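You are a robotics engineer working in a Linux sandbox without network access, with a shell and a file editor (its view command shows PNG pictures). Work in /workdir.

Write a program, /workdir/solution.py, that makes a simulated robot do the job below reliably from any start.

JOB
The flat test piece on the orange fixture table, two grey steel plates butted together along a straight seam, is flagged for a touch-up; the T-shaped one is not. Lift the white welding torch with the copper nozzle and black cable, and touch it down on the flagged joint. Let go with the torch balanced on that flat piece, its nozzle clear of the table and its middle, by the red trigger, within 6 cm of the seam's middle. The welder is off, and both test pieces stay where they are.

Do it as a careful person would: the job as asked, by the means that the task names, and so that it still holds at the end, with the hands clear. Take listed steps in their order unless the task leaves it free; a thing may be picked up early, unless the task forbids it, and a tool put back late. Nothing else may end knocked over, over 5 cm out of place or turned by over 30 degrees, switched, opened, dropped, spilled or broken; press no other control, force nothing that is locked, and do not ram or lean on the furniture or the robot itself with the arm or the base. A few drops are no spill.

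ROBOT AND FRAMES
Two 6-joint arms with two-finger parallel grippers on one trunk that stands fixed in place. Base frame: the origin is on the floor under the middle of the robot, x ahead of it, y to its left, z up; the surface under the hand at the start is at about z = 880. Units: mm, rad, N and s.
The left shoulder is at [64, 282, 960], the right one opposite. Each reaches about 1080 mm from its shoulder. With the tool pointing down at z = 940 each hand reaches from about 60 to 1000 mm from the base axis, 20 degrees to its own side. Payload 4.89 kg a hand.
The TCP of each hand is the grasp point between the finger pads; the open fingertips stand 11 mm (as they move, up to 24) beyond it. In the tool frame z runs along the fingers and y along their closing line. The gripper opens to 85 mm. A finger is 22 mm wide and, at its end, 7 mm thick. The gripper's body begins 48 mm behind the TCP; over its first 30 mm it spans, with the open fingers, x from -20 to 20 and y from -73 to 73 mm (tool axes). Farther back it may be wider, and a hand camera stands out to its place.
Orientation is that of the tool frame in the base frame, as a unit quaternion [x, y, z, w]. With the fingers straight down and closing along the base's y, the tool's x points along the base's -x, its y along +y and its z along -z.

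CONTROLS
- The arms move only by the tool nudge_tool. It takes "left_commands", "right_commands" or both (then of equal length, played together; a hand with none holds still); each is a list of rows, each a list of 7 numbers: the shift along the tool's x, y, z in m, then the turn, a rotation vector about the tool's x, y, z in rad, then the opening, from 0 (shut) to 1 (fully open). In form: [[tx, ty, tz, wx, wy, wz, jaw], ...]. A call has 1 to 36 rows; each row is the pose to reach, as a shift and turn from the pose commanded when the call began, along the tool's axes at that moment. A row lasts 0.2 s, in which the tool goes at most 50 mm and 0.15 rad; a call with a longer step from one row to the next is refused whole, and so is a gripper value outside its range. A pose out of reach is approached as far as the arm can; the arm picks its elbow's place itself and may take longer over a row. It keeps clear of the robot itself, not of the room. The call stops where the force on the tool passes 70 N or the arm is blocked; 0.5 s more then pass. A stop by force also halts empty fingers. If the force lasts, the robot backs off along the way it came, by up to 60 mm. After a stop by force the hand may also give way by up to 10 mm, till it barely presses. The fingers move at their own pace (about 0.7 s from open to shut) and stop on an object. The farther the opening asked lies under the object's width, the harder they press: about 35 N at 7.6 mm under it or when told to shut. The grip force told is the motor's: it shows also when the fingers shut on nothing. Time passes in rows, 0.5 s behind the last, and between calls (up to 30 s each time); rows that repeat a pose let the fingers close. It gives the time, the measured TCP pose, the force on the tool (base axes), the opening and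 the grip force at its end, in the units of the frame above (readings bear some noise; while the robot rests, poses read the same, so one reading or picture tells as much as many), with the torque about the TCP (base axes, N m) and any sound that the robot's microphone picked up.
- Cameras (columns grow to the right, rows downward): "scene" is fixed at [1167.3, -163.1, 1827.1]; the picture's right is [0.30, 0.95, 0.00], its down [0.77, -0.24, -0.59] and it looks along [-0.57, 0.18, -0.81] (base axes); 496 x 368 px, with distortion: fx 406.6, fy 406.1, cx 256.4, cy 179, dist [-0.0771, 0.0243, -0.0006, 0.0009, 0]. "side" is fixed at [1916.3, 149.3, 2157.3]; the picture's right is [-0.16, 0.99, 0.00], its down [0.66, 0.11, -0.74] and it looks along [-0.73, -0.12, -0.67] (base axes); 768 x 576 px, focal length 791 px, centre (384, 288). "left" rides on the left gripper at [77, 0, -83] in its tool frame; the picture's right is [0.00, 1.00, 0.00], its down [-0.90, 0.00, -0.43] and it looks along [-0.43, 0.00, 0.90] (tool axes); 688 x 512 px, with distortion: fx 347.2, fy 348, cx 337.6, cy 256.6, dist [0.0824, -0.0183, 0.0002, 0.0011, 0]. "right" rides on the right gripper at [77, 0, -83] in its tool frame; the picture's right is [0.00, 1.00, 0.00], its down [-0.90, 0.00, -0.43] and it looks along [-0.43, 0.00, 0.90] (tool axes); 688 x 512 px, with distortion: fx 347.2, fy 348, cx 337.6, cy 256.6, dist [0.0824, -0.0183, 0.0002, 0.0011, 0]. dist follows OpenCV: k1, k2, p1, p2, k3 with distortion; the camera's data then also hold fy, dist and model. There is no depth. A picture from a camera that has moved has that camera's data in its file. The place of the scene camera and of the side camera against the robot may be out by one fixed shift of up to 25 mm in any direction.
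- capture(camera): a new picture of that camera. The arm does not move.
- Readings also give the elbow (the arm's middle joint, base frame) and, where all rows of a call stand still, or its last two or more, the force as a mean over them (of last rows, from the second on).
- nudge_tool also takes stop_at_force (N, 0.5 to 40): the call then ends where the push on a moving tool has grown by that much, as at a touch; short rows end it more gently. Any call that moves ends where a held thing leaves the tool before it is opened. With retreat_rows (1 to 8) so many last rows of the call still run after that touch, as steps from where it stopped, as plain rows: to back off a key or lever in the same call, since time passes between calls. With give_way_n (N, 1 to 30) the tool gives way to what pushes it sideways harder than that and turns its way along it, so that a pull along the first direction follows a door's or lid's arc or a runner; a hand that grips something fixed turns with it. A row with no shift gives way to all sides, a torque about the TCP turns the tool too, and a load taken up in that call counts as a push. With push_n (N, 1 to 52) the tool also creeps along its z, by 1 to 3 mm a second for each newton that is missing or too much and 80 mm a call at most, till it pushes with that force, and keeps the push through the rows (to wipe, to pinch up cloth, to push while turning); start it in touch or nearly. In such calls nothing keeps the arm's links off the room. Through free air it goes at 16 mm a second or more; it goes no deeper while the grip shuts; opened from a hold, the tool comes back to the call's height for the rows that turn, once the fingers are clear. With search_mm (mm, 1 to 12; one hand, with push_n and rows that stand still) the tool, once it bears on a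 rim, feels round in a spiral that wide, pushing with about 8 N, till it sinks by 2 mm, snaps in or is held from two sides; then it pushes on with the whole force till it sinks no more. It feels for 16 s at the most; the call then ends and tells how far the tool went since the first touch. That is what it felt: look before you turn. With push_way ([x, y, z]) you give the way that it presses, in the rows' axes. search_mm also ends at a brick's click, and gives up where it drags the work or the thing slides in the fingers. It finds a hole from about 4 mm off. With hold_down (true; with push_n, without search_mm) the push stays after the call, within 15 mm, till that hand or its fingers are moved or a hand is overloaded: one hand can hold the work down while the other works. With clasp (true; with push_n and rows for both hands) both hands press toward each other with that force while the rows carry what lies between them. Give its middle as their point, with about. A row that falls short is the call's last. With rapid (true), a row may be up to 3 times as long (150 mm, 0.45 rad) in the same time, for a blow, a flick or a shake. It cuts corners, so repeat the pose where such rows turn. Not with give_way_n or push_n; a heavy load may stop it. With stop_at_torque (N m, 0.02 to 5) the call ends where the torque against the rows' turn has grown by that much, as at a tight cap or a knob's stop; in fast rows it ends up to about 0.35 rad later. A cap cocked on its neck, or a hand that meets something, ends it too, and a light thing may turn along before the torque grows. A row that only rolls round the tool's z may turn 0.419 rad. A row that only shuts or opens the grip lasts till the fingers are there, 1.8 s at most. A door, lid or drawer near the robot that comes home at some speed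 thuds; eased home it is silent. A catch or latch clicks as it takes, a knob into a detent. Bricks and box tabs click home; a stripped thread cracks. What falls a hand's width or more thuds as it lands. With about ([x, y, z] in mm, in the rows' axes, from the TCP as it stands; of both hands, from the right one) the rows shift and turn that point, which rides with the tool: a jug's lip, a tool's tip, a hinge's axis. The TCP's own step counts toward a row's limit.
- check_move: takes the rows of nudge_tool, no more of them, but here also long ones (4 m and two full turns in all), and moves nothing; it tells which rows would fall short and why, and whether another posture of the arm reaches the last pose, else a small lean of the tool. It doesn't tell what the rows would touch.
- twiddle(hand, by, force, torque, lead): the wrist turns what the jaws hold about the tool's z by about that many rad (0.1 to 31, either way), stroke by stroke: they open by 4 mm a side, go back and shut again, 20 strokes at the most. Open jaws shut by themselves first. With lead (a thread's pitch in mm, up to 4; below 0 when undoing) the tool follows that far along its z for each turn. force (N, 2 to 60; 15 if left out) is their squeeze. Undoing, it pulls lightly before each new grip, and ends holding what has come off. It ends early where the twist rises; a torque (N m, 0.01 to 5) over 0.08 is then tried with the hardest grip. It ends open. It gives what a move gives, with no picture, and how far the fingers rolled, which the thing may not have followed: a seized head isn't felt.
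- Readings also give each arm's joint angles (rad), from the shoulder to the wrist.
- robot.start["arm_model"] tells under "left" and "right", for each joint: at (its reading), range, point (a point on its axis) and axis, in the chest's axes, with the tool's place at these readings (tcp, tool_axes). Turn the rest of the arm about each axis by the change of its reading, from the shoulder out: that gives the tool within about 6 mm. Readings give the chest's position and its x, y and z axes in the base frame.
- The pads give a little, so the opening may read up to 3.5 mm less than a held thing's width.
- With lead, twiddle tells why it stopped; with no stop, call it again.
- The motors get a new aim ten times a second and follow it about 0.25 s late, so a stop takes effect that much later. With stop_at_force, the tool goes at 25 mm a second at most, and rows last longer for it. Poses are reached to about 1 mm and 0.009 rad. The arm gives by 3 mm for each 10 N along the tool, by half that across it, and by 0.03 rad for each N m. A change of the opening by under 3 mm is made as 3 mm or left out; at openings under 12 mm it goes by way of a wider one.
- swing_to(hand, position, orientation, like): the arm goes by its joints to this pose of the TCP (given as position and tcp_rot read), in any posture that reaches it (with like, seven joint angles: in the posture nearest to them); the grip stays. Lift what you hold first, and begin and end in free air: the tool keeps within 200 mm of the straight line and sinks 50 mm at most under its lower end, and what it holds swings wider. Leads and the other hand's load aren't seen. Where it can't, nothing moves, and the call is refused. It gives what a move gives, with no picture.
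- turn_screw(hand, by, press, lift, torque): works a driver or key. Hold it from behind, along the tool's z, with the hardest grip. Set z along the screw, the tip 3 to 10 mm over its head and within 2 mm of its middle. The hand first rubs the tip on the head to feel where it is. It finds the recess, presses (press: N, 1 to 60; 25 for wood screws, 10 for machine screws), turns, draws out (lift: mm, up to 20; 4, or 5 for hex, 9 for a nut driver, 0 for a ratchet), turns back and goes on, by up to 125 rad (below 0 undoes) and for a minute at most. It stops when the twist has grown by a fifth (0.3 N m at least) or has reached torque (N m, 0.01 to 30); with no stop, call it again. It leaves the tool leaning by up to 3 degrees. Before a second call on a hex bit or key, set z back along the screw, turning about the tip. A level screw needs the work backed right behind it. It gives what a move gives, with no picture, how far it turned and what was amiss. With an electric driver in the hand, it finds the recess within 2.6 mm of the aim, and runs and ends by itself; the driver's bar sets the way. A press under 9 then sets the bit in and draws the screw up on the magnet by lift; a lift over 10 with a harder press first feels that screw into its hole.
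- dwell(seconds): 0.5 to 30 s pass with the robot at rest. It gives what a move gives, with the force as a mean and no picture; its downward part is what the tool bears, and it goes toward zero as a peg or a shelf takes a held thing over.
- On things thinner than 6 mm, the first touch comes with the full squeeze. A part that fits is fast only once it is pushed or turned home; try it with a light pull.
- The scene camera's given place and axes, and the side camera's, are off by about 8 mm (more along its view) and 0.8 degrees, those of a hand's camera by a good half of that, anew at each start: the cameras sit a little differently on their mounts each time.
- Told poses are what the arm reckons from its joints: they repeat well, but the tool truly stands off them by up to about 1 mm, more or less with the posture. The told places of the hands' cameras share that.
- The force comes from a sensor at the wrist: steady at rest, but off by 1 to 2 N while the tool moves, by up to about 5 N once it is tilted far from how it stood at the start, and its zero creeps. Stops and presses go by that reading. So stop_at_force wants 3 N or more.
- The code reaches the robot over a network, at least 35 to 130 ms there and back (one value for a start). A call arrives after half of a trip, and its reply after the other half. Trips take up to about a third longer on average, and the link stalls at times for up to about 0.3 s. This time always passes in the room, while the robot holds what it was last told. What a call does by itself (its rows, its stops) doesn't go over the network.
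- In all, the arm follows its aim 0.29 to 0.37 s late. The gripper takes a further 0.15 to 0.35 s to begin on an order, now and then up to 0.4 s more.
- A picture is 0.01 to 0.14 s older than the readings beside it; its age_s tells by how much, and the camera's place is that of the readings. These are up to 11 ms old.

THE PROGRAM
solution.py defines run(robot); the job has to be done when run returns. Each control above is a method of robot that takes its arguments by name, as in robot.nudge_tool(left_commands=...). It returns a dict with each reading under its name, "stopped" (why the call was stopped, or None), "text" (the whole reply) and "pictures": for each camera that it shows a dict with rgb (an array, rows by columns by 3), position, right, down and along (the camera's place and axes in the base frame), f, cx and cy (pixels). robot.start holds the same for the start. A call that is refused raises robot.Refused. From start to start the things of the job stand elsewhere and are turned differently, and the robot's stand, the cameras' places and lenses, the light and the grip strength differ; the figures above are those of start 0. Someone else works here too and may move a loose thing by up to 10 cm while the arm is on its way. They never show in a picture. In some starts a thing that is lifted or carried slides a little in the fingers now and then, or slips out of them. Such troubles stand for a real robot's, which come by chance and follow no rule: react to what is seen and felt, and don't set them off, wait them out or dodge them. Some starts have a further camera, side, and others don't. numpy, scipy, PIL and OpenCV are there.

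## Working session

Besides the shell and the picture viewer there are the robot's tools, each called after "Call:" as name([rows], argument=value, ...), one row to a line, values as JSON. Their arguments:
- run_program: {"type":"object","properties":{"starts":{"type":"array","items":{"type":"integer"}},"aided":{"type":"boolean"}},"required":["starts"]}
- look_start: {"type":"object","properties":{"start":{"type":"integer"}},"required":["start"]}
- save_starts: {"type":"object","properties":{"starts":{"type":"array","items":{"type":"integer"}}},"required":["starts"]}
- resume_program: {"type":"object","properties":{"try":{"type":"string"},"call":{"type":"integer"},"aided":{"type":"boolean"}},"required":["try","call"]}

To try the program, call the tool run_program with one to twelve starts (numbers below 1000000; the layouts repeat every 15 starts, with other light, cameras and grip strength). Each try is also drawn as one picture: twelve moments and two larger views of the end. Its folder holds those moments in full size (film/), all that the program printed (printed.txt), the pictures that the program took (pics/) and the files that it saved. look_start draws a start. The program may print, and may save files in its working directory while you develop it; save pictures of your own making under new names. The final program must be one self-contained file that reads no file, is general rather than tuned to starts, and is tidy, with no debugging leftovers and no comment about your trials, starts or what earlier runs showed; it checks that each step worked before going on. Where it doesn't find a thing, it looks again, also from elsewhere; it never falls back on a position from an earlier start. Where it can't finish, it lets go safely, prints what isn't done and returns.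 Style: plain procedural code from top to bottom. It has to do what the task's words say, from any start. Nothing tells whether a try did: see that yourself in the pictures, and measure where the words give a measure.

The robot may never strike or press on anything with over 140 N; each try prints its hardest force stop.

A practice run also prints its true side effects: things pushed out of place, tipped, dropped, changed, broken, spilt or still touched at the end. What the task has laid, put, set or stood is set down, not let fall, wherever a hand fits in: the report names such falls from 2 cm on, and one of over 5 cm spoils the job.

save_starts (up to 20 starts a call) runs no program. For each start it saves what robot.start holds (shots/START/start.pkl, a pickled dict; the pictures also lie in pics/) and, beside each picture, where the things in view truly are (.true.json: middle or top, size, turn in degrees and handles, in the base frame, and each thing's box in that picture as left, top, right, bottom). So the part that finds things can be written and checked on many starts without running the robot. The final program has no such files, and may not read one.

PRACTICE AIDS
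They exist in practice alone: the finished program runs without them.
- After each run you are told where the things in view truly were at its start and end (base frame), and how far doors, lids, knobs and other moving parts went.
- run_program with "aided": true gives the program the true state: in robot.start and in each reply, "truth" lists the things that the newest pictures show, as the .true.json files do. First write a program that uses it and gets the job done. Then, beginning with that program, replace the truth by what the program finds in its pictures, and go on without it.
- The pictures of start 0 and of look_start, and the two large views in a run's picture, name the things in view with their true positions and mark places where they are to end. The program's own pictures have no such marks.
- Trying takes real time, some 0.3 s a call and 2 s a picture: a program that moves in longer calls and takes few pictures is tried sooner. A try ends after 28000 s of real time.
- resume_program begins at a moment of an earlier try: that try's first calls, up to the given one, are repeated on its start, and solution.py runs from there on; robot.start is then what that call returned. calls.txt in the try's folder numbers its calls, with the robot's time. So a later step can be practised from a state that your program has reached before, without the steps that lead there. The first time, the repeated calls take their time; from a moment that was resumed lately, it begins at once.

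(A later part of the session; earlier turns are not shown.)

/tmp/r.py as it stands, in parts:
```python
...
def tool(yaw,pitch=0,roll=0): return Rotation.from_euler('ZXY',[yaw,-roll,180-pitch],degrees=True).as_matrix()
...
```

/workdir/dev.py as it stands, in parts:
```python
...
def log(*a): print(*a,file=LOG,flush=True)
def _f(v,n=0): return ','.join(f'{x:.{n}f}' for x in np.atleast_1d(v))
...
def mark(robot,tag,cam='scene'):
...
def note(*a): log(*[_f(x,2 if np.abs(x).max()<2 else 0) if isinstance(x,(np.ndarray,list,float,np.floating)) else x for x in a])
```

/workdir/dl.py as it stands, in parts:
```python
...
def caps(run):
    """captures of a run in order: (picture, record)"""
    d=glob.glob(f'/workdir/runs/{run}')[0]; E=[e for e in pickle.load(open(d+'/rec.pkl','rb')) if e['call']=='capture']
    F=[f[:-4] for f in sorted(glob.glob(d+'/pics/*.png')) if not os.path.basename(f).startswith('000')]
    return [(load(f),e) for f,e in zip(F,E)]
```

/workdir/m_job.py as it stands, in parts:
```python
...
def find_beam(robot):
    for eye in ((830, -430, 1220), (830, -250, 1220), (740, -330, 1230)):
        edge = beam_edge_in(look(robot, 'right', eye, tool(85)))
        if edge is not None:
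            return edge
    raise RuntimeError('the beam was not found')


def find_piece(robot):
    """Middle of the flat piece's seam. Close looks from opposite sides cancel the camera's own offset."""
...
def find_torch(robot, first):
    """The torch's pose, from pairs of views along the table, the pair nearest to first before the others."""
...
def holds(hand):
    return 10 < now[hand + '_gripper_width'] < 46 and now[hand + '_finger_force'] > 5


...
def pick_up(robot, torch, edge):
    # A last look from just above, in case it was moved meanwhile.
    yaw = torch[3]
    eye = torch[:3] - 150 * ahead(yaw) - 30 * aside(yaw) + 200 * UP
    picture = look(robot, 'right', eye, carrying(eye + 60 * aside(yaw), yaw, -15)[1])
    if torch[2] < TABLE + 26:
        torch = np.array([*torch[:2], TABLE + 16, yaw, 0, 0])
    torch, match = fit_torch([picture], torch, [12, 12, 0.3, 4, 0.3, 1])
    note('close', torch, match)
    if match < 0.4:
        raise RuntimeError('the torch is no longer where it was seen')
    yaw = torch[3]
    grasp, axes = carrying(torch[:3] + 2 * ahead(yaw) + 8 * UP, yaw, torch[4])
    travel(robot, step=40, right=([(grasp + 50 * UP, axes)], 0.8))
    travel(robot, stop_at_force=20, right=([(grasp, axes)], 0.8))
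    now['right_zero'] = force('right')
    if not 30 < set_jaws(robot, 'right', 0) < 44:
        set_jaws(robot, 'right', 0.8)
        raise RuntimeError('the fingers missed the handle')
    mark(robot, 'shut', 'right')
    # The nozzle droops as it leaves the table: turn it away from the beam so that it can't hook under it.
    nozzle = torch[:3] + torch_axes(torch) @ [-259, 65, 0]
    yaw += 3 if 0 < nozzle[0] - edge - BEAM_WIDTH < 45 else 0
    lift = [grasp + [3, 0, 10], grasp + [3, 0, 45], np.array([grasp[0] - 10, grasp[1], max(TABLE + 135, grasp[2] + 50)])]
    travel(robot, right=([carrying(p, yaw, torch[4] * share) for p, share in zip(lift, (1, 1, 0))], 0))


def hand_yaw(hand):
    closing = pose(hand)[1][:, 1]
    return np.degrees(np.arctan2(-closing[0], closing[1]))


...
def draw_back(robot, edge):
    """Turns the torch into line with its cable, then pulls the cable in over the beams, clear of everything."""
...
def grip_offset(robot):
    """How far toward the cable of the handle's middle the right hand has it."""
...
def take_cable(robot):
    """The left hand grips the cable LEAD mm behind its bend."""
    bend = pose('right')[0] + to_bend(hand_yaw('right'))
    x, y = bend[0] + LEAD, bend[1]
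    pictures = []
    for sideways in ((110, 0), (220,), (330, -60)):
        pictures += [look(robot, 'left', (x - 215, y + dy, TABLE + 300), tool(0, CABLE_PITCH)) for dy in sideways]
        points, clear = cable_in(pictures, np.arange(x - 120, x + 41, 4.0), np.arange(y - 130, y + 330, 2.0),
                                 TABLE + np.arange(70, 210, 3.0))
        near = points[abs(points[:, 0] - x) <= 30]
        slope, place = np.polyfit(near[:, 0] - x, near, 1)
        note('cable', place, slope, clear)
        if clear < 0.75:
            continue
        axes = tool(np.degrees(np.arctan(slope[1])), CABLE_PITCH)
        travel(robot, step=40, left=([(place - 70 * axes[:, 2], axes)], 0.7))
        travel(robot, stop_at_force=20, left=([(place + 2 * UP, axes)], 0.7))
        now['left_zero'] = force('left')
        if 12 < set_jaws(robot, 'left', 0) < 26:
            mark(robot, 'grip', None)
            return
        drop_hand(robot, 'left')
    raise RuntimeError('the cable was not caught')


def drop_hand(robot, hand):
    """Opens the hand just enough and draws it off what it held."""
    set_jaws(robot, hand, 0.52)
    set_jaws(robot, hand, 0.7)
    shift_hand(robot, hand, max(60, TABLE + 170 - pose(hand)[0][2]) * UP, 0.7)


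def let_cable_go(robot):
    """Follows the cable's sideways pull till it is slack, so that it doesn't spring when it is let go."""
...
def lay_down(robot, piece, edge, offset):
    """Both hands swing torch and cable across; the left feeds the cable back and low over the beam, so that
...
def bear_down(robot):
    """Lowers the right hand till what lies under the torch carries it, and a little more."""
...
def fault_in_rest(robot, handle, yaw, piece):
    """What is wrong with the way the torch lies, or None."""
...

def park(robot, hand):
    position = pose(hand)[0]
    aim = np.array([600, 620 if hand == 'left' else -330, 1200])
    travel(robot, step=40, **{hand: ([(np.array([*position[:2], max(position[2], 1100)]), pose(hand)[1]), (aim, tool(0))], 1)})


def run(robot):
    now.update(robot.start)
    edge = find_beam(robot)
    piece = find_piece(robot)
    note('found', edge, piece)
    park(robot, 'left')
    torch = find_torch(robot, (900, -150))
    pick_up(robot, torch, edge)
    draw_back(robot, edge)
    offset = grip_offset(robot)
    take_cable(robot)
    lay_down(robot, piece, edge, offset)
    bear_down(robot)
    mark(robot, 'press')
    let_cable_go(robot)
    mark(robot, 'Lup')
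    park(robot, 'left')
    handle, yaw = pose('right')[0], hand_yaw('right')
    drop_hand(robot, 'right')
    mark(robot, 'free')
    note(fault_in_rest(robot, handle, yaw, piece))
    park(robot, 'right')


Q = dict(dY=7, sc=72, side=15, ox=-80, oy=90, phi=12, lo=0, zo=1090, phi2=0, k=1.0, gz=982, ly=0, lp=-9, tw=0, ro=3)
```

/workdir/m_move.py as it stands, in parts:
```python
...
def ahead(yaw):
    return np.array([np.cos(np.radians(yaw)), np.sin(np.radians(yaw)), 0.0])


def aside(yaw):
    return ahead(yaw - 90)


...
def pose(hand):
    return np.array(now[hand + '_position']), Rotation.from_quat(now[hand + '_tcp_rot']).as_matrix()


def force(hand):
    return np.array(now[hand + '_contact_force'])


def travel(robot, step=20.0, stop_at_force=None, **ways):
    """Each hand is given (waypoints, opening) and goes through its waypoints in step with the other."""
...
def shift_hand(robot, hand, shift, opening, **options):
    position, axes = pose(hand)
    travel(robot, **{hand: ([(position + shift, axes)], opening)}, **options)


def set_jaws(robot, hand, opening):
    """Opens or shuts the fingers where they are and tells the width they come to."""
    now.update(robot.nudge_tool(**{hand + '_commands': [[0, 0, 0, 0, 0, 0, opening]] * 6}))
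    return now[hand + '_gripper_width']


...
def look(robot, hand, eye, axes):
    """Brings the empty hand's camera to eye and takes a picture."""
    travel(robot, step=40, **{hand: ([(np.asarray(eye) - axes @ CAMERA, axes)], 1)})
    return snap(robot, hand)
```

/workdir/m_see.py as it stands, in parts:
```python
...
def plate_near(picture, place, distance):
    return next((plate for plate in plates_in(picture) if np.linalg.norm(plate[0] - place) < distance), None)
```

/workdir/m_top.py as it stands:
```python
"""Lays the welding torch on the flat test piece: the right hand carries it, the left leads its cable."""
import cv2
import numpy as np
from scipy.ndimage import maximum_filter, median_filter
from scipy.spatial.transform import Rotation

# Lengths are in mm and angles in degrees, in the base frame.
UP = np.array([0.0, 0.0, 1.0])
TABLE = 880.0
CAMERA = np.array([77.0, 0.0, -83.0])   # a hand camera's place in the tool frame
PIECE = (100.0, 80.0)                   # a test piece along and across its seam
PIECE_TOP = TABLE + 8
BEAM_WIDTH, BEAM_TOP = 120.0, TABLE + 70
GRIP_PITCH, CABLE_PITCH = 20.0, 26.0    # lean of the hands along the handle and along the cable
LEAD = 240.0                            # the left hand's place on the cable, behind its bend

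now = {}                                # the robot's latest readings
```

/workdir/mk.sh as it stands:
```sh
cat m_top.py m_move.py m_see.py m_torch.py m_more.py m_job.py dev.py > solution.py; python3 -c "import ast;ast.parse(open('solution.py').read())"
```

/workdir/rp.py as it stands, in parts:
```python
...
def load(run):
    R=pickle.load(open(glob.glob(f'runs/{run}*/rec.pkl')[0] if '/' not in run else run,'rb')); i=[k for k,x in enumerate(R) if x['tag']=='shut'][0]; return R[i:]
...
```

View /workdir/runs/023_start21/film.png

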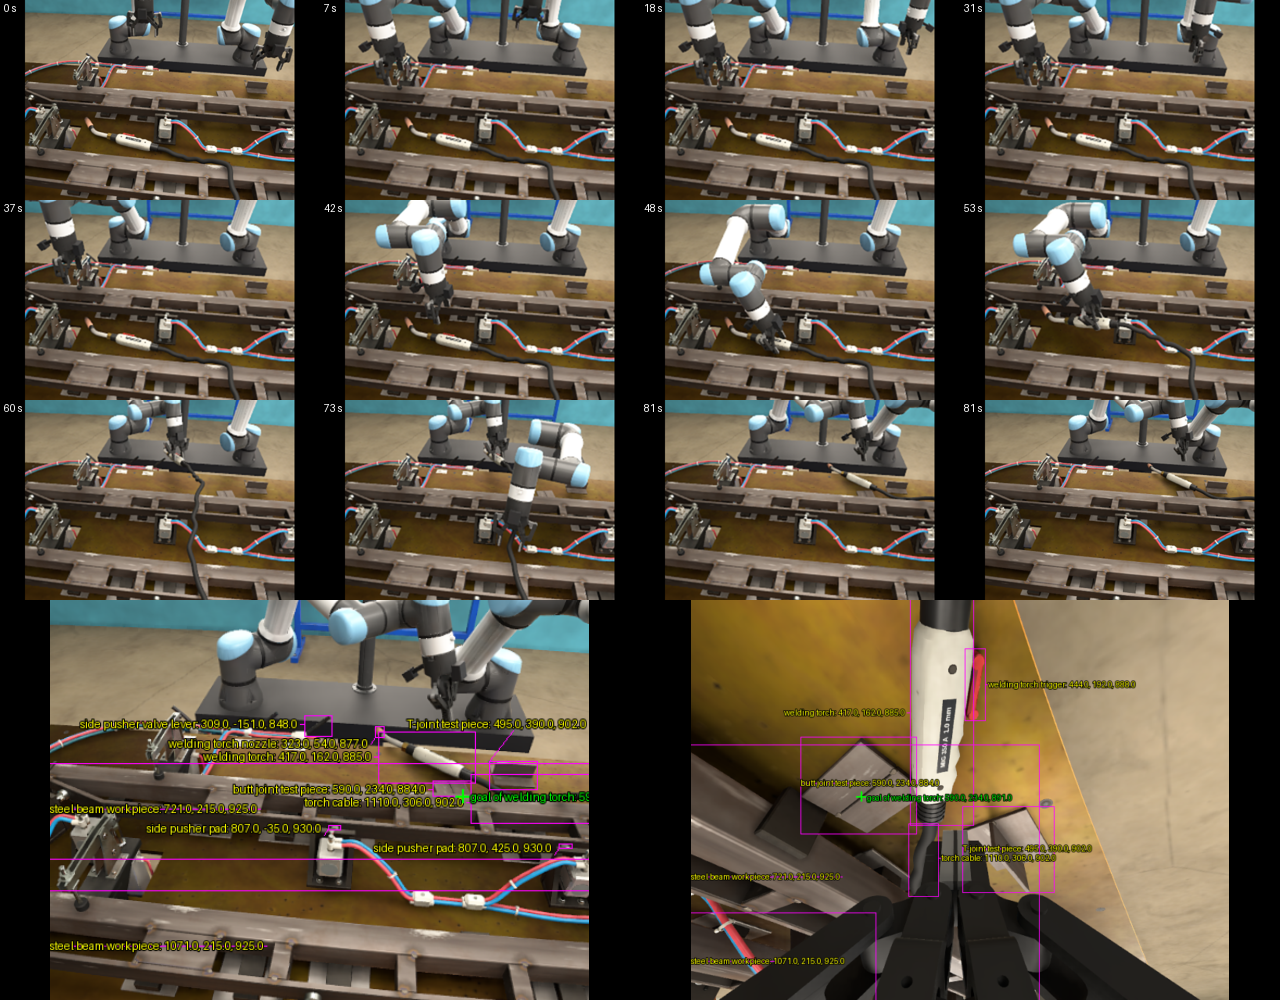

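```bash
cd /workdir; python3 - <<'E'
import pickle,glob,numpy as np
for d in sorted(glob.glob('runs/02[23]*')):
    E=pickle.load(open(d+'/rec.pkl','rb')); print(d,[ (e['tag'],e['r']['right_finger_force'],e['r']['right_gripper_width']) for e in E if e.get('tag') in('shut','stage','over')])
print(E[-1]['r']['text'])
s=open('m_job.py').read()
i=s.index('def park(')
s=s[:i]+'''def park(robot, hand):
    position, axes = pose(hand)
    aside_of_work = np.array([600, 620 if hand == 'left' else -330, 1200])
    travel(robot, step=40, **{hand: ([(position + max(0, 1080 - position[2]) * UP, axes), (aside_of_work, tool(0))], 1)})


def piece_again(robot, piece):
    """Looks past the held torch to see whether the piece was moved meanwhile."""
    for dx, dy in ((-40, 260), (40, 330)):
        eye = (piece[0] + dx, max(piece[1] + dy / 2, pose('right')[0][1] + dy), 1280)
        plate = plate_near(look(robot, 'left', eye, tool(0, -5)), piece, 130)
        note('again', plate and plate[0], plate and plate[2])
        if plate and np.linalg.norm(plate[0] - piece) < 20:
            break
        if plate and plate[2] > -0.05:
            return plate[0]
    return piece


def clear_hands(robot):
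    if holds('left'):
        let_cable_go(robot)
    park(robot, 'left')
    if not holds('right'):
        shift_hand(robot, 'right', max(0, 1060 - pose('right')[0][2]) * UP, 0.7)


def run(robot):
    now.update(robot.start)
    last_seen = np.array([900, -150])
    if now['time_s'] > 1:
        last_seen = pose('right')[0]
        clear_hands(robot)
    edge = find_beam(robot)
    piece = find_piece(robot)
    note('found', edge, piece)
    for _ in range(3):
        try:
            clear_hands(robot)
            if not holds('right'):
                pick_up(robot, find_torch(robot, last_seen), edge)
            draw_back(robot, edge)
            offset = grip_offset(robot)
            piece = piece_again(robot, piece)
            take_cable(robot)
            lay_down(robot, piece, edge, offset)
            bear_down(robot)
            mark(robot, 'press')
            let_cable_go(robot)
            mark(robot, 'Lup')
            park(robot, 'left')
            last_seen, yaw = pose('right')[0], hand_yaw('right')
            drop_hand(robot, 'right')
            mark(robot, 'free')
            fault = fault_in_rest(robot, last_seen, yaw, piece)
        except (RuntimeError, robot.Refused) as trouble:
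            fault, last_seen = str(trouble), pose('right')[0]
        note('fault', fault)
        if fault is None:
            break
    park(robot, 'right')


Q = dict(dY=7, sc=72, side=15, ox=-80, oy=90, phi=12, lo=0, zo=1090, phi2=0, k=1.0, gz=982, ly=0, lp=-9, tw=0, ro=3)
'''
s=s.replace("now['right_zero']","unloaded['right']").replace("now['left_zero']","unloaded['left']")
open('m_job.py','w').write(s)
s=open('m_top.py').read()
s=s.replace("# the robot's latest readings\n","# the robot's latest readings\nunloaded = {'left': 0, 'right': 0}      # what each wrist read before its fingers shut\n")
open('m_top.py','w').write(s)
E
sh mk.sh; tail -3 runs/023_start21/calls.txt
```

```text
runs/022_start12 [('shut', 41.1, 36.5), ('stage', 40.8, 36.5), ('over', 40.8, 36.5)]
runs/022_start4 [('shut', 33.5, 36.8), ('stage', 33.2, 36.5), ('over', 34.0, 36.5)]
runs/023_start19 [('shut', 39.7, 36.7), ('stage', 39.9, 36.7), ('over', 39.8, 36.7)]
runs/023_start21 [('shut', 22.4, 36.7), ('stage', 22.8, 36.7)]
runs/023_start27 [('shut', 35.4, 36.8), ('stage', 35.6, 36.5), ('over', 35.5, 36.5)]
time_s: 118.2
left_position: [598.8, 618.2, 1198.8]
left_tcp_rot: [-0.001, 1.0, 0.001, 0.003]
left_contact_force: [0.2, 0.0, 0.0]
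left_mean force: [0.15, 0.14, -0.02]
left_moment: [0.03, 0.01, -0.02]
left_gripper_width: 85.1
left_finger_force: 0.1
left_joint angles: [-0.588, 0.166, 0.0, 1.248, 1.419, 1.569, -0.588]
left_elbow: [122.0, 453.0, 1379.0]
right_position: [598.9, -330.4, 1198.7]
right_tcp_rot: [0.002, 1.0, 0.001, -0.001]
right_contact_force: [-0.4, 0.2, -0.1]
right_mean force: [-0.33, -0.27, 0.5]
right_moment: [-0.04, -0.04, 0.0]
right_gripper_width: 85.1
right_finger_force: 0.0
right_joint angles: [-0.084, 0.099, 0.0, 1.321, 1.419, 1.571, -0.079]
right_elbow: [103.1, -417.1, 1383.0]
right joints allow a turn about the tool's z of: [3.142, -2.967]
chest position: [-0.1, -0.1, 959.9]
chest axes: [[1.0, 0.0, 0.0], [0.0, 1.0, 0.0], [0.0, 0.0, 1.0]]
33 72.7 s nudge_tool
34 75.2 s nudge_tool
35 81.0 s nudge_tool
```

Call:
resume_program(try="023_start21", call=35, aided=true)

```text
start 21: the program ran to its end; ended at 234 s after 74 calls; force stops 0; side effects: none; picture: runs/024_start21/film.png
truly, at the start (base frame, mm): welding torch middle [869.0, -213.0, 896.0], turned -50.0 degrees; butt joint test piece middle [590.0, 234.0, 884.0], turned -169.0 degrees; steel beam workpiece middle [721.0, 215.0, 925.0], turned -90.0 degrees; side pusher pad middle [807.0, 425.0, 930.0], slid to 1.0 (shut -22.0, open 3.0); T-joint test piece middle [495.0, 390.0, 902.0], turned -90.0 degrees; toggle clamp arm middle [631.0, -435.0, 1013.0], turned to -0.1 degrees (shut -3.0, open 78.0); clamp piston rod middle [540.0, -435.0, 968.0], slid to -0.1 (shut -4.0, open 50.0); side pusher pad middle [807.0, -35.0, 930.0], slid to 1.0 (shut -22.0, open 3.0); side pusher valve lever middle [309.0, -151.0, 848.0], turned to 50.0 degrees (shut -50.0, open 50.0); clamp valve lever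 middle [309.0, -306.0, 848.0], turned to 50.0 degrees (shut -50.0, open 50.0); welding torch trigger middle [880.0, -175.0, 896.0], slid to -0.0 (shut 0.0, open 4.0); welding torch nozzle middle [834.0, -353.0, 896.0], turned -50.0 degrees
truly, at the end (base frame, mm): welding torch middle [564.0, 217.0, 903.0], turned -42.0 degrees; butt joint test piece middle [590.0, 234.0, 884.0], turned -169.0 degrees; toggle clamp arm middle [631.0, -435.0, 1013.0], turned to -0.1 degrees (shut -3.0, open 78.0); toggle clamp arm middle [631.0, 795.0, 1013.0], turned to -0.1 degrees (shut -3.0, open 78.0); clamp piston rod middle [540.0, -435.0, 968.0], slid to -0.1 (shut -4.0, open 50.0); clamp piston rod middle [540.0, 795.0, 968.0], slid to -0.1 (shut -4.0, open 50.0); clamp piston rod middle [890.0, -435.0, 968.0], slid to -0.1 (shut -4.0, open 50.0); side pusher pad middle [807.0, -515.0, 930.0], slid to 1.0 (shut -22.0, open 3.0); side pusher pad middle [807.0, 425.0, 930.0], slid to 1.0 (shut -22.0, open 3.0); T-joint test piece middle [495.0, 390.0, 902.0], turned -90.0 degrees; toggle clamp arm middle [981.0, -435.0, 1013.0], turned to -0.1 degrees (shut -3.0, open 78.0); side pusher pad middle [765.0, -648.0, 930.0], slid to 0.9 (shut -22.0, open 3.0)
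truly, parts that move: side pusher pad slides from -22 (shut) to 3 (open) mm: 1 at the start, 0.9 to 1 on the way, 0.9 at the end; toggle clamp arm turns from -3 (shut) to 78 (open) degrees: -0.1 at the start, -0.1 to -0.1 on the way, -0.1 at the end; clamp piston rod slides from -4 (shut) to 50 (open) mm: -0.1 at the start, -0.1 to -0.1 on the way, -0.1 at the end; side pusher valve lever turns from -50 (shut) to 50 (open) degrees: 50 at the start, 50 to 50 on the way, 50 at the end; clamp valve lever turns from -50 (shut) to 50 (open) degrees: 50 at the start, 50 to 50 on the way, 50 at the end; welding torch trigger slides from 0 (shut) to 4 (open) mm: -0 at the start, -0 to -0 on the way, -0 at the end; toggle clamp arm turns from -3 (shut) to 78 (open) degrees: -0.1 at the start, -0.1 to -0.1 on the way, -0.1 at the end; toggle clamp arm turns from -3 (shut) to 78 (open) degrees: -0.1 at the start, -0.1 to -0.1 on the way, -0.1 at the end
```

```bash
cd /workdir; cat runs/024_start21/log.txt; cat s3.txt | grep -v '\->' | tail -n 4| cut -c1-220
```

```text
ease 924,463,1089 1,-8,-1
ease 922,445,1084 -0,-4,2
ease 922,425,1091 -1,-4,1
ease 921,406,1094 0,-3,1
found 664 593,234,888
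torch 499,204,901,49,7,2 0.64
close 504,200,893,47,1,7 0.63
shut   c34 t158 R 504,203,905 w36 F -0.5,2.7,6.4 T 502,199,909 ypr 47.2,7.8,6.9 clr -8 nz 883 d 184
stage  c37 t165 R 413,118,991 w36 F 11.0,2.0,-11.9 T 411,117,990 ypr 28.3,7.1,10.3 clr 79 nz 969
hand 412,119,986,30,5,-5 0.48 0.62
again 595,235,888 0.07
cable 978,195,1016 1.00,-0.25,-0.38 0.96
grip   c48 t182 R 413,118,991 w36 F 10.5,1.5,-11.7 L 978,195,1018 w14 F -0.9,-0.6,-0.9
over   c50 t192 R 518,396,1036 w36 F -0.5,1.2,-11.1 L 814,782,1091 w22 F 14.3,-13.6,-5.6 T 518,397,1022 ypr 87.1,20.4,9.2 clr 53 nz 949
hand 519,403,1015,88,22,13 0.43 -7
down   c54 t198 R 597,300,921 w36 F -1.6,0.6,-9.4 L 908,644,983 w26 F 6.4,-1.7,1.0 T 599,301,910 ypr 88.2,4.2,6.4 clr 8 nz 898 d 32
press  c58 t202 R 597,300,915 w36 F -2.0,1.3,4.7 L 907,644,984 w26 F 5.4,-2.2,1.9 T 599,301,905 ypr 87.7,0.0,5.8 clr 21 nz 909 d 33
ease 907,644,984 6,-2,3
ease 910,634,998 4,-1,2
Lup    c63 t211 R 599,300,915 w36 F -0.3,2.1,4.5 T 600,301,905 ypr 86.5,0.1,4.6 clr 19 nz 908 d 33
free   c68 t223 T 597,300,906 ypr 87.7,1.3,-2.9 clr 8 nz 899 d 33
rest 598,301,895,88,-1,-8 0.70 590,234,888
   -24,-17,4 598,226,880 9,11,9
fault None
6 (590, 284) first [7.9 7.  6.4 5.3]
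  7.9 dY=5 sc=-72 tt=-14 l=212 ox=15 oy=-1 phi=29 lo=7 zo=1090 phi2=-12 k=95 gz=993 ly=0 lp=-13 tw=23 ro=-3 
  7.4 dY=9 sc=-72 tt=-12 l=181 ox=22 oy=3 phi=33 lo=-16 zo=1094 phi2=-0 k=100 gz=977 ly=-13 lp=-11 tw=-11 ro=-0 
  top20 dY=9±3 sc=-72±4 tt=-14±3 l=216±23 ox=-13±31 oy=13±26 phi=26±11 lo=-13±8 zo=1089±15 phi2=-5±10 k=92±5 gz=989±13 ly=-4±9 lp=-9±10 tw=12±22 ro=-3±2
```

```bash
cd /workdir; cp solution.py /tmp/sol_v1.py; cat > x2.py <<'E'
def probe(robot,tag):
    robot.capture(camera='right'); t=REC[-1]['torch']; p,R=pose('right'); y=hand_yaw('right')
    if t is None: log(tag,'unseen'); return 99
    d=t['Q'].T@(p-t['H']); F=force('right')-Z[0]; M=np.array(now['right_moment'])-Z[1]; B=np.array([ahead(y),aside(y),UP])
    rel=Rotation.from_matrix(t['Q'].T@R@tool(0,Z[2]).T).inv().as_euler('ZYX',degrees=True)
    log(f"{tag:5s} s{d[0]:.0f} sag{d[2]:.0f} p{-rel[1]:.0f} r{rel[2]:.0f} ({t['ypr'][1]:.0f},{t['ypr'][2]:.0f}) F {_f(B@F)} M {_f(B@M,2)}"); return d[2]
Z=[0,0,20]
def run(robot):
    now.update(robot.start); robot.capture(camera='right'); H=np.array([913,-135,896.]); Y=80
    for s,P,dz in [(5,20,8),(-8,15,7)]:
        shift_hand(robot,'right',(960-pose('right')[0][2])*UP,.8); robot.capture(camera='right'); t=REC[-1]['torch']; g=t['H']+s*ahead(t['ypr'][0])+dz*UP; y=t['ypr'][0]
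        travel(robot,right=([(g+30*UP,tool(y,P)),(g,tool(y,P))],.8)); Z[:]=force('right'),np.array(now['right_moment']),P
        set_jaws(robot,'right',0); log('==',s,P,dz); probe(robot,'shut')
        W=[(g+[3,0,15],tool(83,P)),(g+[3,0,45],tool(83,P,2)),(g+[0,0,80],tool(83,P,5)),(g+[-10,0,111],tool(83,P,8))]
        W+=[(np.array(p,float),tool(yy,P,r)) for p,yy,r in [((860,-125,1045),72,5),((786,-105,1045),57,0),((713,-42,1045),33,0),((640,-36,1040),32,0),((560,-30,1032),30,0),((410,-20,990),29,0)]]
        for i,w in enumerate(W):
            travel(robot,right=([w],0))
            if probe(robot,str(i))>21: break
            if i in (2,9): now.update(robot.dwell(seconds=10)); probe(robot,'dwell')
        travel(robot,right=(W[i-1:2:-1]+[(g+[12,0,100],tool(85,P,5)),(g+[12,0,45],tool(85,P))],0)); probe(robot,'back'); bear_down(robot); set_jaws(robot,'right',.8)
E
cat m_top.py m_move.py m_see.py m_torch.py m_more.py m_job.py x2.py dev.py > solution.py; sed -n 19,23p runs/023_start21/calls.txt
```

```text
19 42.5 s capture
20 44.3 s nudge_tool
21 47.5 s nudge_tool
22 50.1 s nudge_tool
23 50.2 s capture
```

Call:
resume_program(try="023_start21", call=21, aided=true)

```text
start 21: the program crashed; ended at 84 s after 23 calls; force stops 0; side effects: none; picture: runs/025_start21/film.png
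truly, at the start (base frame, mm): welding torch middle [869.0, -213.0, 896.0], turned -50.0 degrees; butt joint test piece middle [590.0, 234.0, 884.0], turned -169.0 degrees; steel beam workpiece middle [721.0, 215.0, 925.0], turned -90.0 degrees; side pusher pad middle [807.0, 425.0, 930.0], slid to 1.0 (shut -22.0, open 3.0); T-joint test piece middle [495.0, 390.0, 902.0], turned -90.0 degrees; toggle clamp arm middle [631.0, -435.0, 1013.0], turned to -0.1 degrees (shut -3.0, open 78.0); clamp piston rod middle [540.0, -435.0, 968.0], slid to -0.1 (shut -4.0, open 50.0); side pusher pad middle [807.0, -35.0, 930.0], slid to 1.0 (shut -22.0, open 3.0); side pusher valve lever middle [309.0, -151.0, 848.0], turned to 50.0 degrees (shut -50.0, open 50.0); clamp valve lever middle [309.0, -306.0, 848.0], turned to 50.0 degrees (shut -50.0, open 50.0); welding torch trigger middle [880.0, -175.0, 896.0], slid to -0.0 (shut 0.0, open 4.0); welding torch nozzle middle [834.0, -353.0, 896.0], turned -50.0 degrees
truly, at the end (base frame, mm): welding torch middle [868.0, -197.0, 896.0], turned -51.0 degrees; butt joint test piece middle [590.0, 234.0, 884.0], turned -169.0 degrees; welding torch trigger middle [879.0, -159.0, 897.0], slid to -0.0 (shut 0.0, open 4.0); side pusher pad middle [807.0, -35.0, 930.0], slid to 1.0 (shut -22.0, open 3.0); welding torch nozzle middle [829.0, -336.0, 891.0], turned -51.0 degrees; side pusher pad middle [1157.0, -35.0, 930.0], slid to 1.0 (shut -22.0, open 3.0); toggle clamp arm middle [631.0, 795.0, 1013.0], turned to -0.1 degrees (shut -3.0, open 78.0); clamp piston rod middle [540.0, 795.0, 968.0], slid to -0.1 (shut -4.0, open 50.0); clamp piston rod middle [890.0, -435.0, 968.0], slid to -0.1 (shut -4.0, open 50.0); toggle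 clamp arm middle [981.0, -435.0, 1013.0], turned to -0.1 degrees (shut -3.0, open 78.0); steel beam workpiece middle [1071.0, 215.0, 925.0], turned -90.0 degrees; side pusher pad middle [807.0, 425.0, 930.0], slid to 1.0 (shut -22.0, open 3.0); T-joint test piece middle [495.0, 390.0, 902.0], turned -90.0 degrees; side pusher pad middle [807.0, -515.0, 930.0], slid to 1.0 (shut -22.0, open 3.0); steel beam workpiece middle [721.0, 215.0, 925.0], turned -90.0 degrees; toggle clamp arm middle [631.0, -435.0, 1013.0], turned to -0.1 degrees (shut -3.0, open 78.0)
truly, parts that move: side pusher pad slides from -22 (shut) to 3 (open) mm: 1 at the start, 0.9 to 1 on the way, 1 at the end; toggle clamp arm turns from -3 (shut) to 78 (open) degrees: -0.1 at the start, -0.1 to -0.1 on the way, -0.1 at the end; clamp piston rod slides from -4 (shut) to 50 (open) mm: -0.1 at the start, -0.1 to -0.1 on the way, -0.1 at the end; side pusher valve lever turns from -50 (shut) to 50 (open) degrees: 50 at the start, 50 to 50 on the way, 50 at the end; clamp valve lever turns from -50 (shut) to 50 (open) degrees: 50 at the start, 50 to 50 on the way, 50 at the end; welding torch trigger slides from 0 (shut) to 4 (open) mm: -0 at the start, -0 to -0 on the way, -0 at the end; toggle clamp arm turns from -3 (shut) to 78 (open) degrees: -0.1 at the start, -0.1 to -0.1 on the way, -0.1 at the end; toggle clamp arm turns from -3 (shut) to 78 (open) degrees: -0.1 at the start, -0.1 to -0.1 on the way, -0.1 at the end
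Traceback (most recent call last):
  File "solution.py", line 596, in run
    def run(robot): _run(Spy(robot))
                    ~~~~^^^^^^^^^^^^
  File "solution.py", line 557, in run
    travel(robot,right=(W[i-1:2:-1]+[(g+[12,0,100],tool(85,P,5)),(g+[12,0,45],tool(85,P))],0)); probe(robot,'back'); bear_down(robot); set_jaws(robot,'right',.8)
    ~~~~~~^^^^^^^^^^^^^^^^^^^^^^^^^^^^^^^^^^^^^^^^^^^^^^^^^^^^^^^^^^^^^^^^^^^^^^^^^^^^^^^^^^^^
  File "solution.py", line 64, in travel
    raise RuntimeError('a move was stopped: ' + now['stopped'])
RuntimeError: a move was stopped: stopped in row 22 (right hand): the held thing left the tool; the commanded pose is now the measured one
```

```bash
cd /workdir; ls; cat runs/025_start21/log.txt | head -100; cat mk.sh
```

```text
arms.py
conv.py
dev.py
dl.py
fit.py
fit2.py
fit2.txt
head.py
head_old.py
kin.py
lib.py
log.txt
m_job.py
m_more.py
m_move.py
m_see.py
m_top.py
m_torch.py
map1.py
mk.sh
mos.py
par.json
pics
rep14.py
rod.py
rod_old.py
rp.py
runs
s2.py
s3.py
s3.txt
shots
solution.py
srch.py
srch1.txt
start0
tab.py
tb.py
tp.py
tr.py
tt.py
virt.py
x2.py
x_job.py
== 5 20 8
shut  s5 sag9 p0 r1 (0,0) F 0,-0,2 M -0.03,-0.01,-0.01
0     s6 sag10 p4 r1 (4,1) F 0,0,-11 M 0.06,-0.01,-0.24
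1     s8 sag12 p13 r10 (13,9) F 1,1,-13 M 0.17,-0.06,-0.40
2     s8 sag13 p12 r10 (12,5) F 1,2,-14 M 0.27,-0.19,-0.50
dwell s8 sag13 p12 r10 (12,5) F 1,2,-14 M 0.25,-0.14,-0.50
3     s5 sag13 p3 r10 (3,2) F 1,2,-13 M 0.23,-0.11,-0.55
4     s4 sag14 p0 r10 (1,5) F 2,2,-14 M 0.21,-0.22,-0.42
5     s4 sag14 p0 r10 (1,10) F 3,2,-13 M 0.12,-0.15,-0.34
6     s2 sag26 p-0 r12 (-0,12) F 4,1,-13 M 0.13,0.05,0.08
STOP 23 stopped in row 22 (right hand): the held thing left the tool; the commanded pose is now the measured
cat m_top.py m_move.py m_see.py m_torch.py m_more.py m_job.py dev.py > solution.py; python3 -c "import ast;ast.parse(open('solution.py').read())"
```

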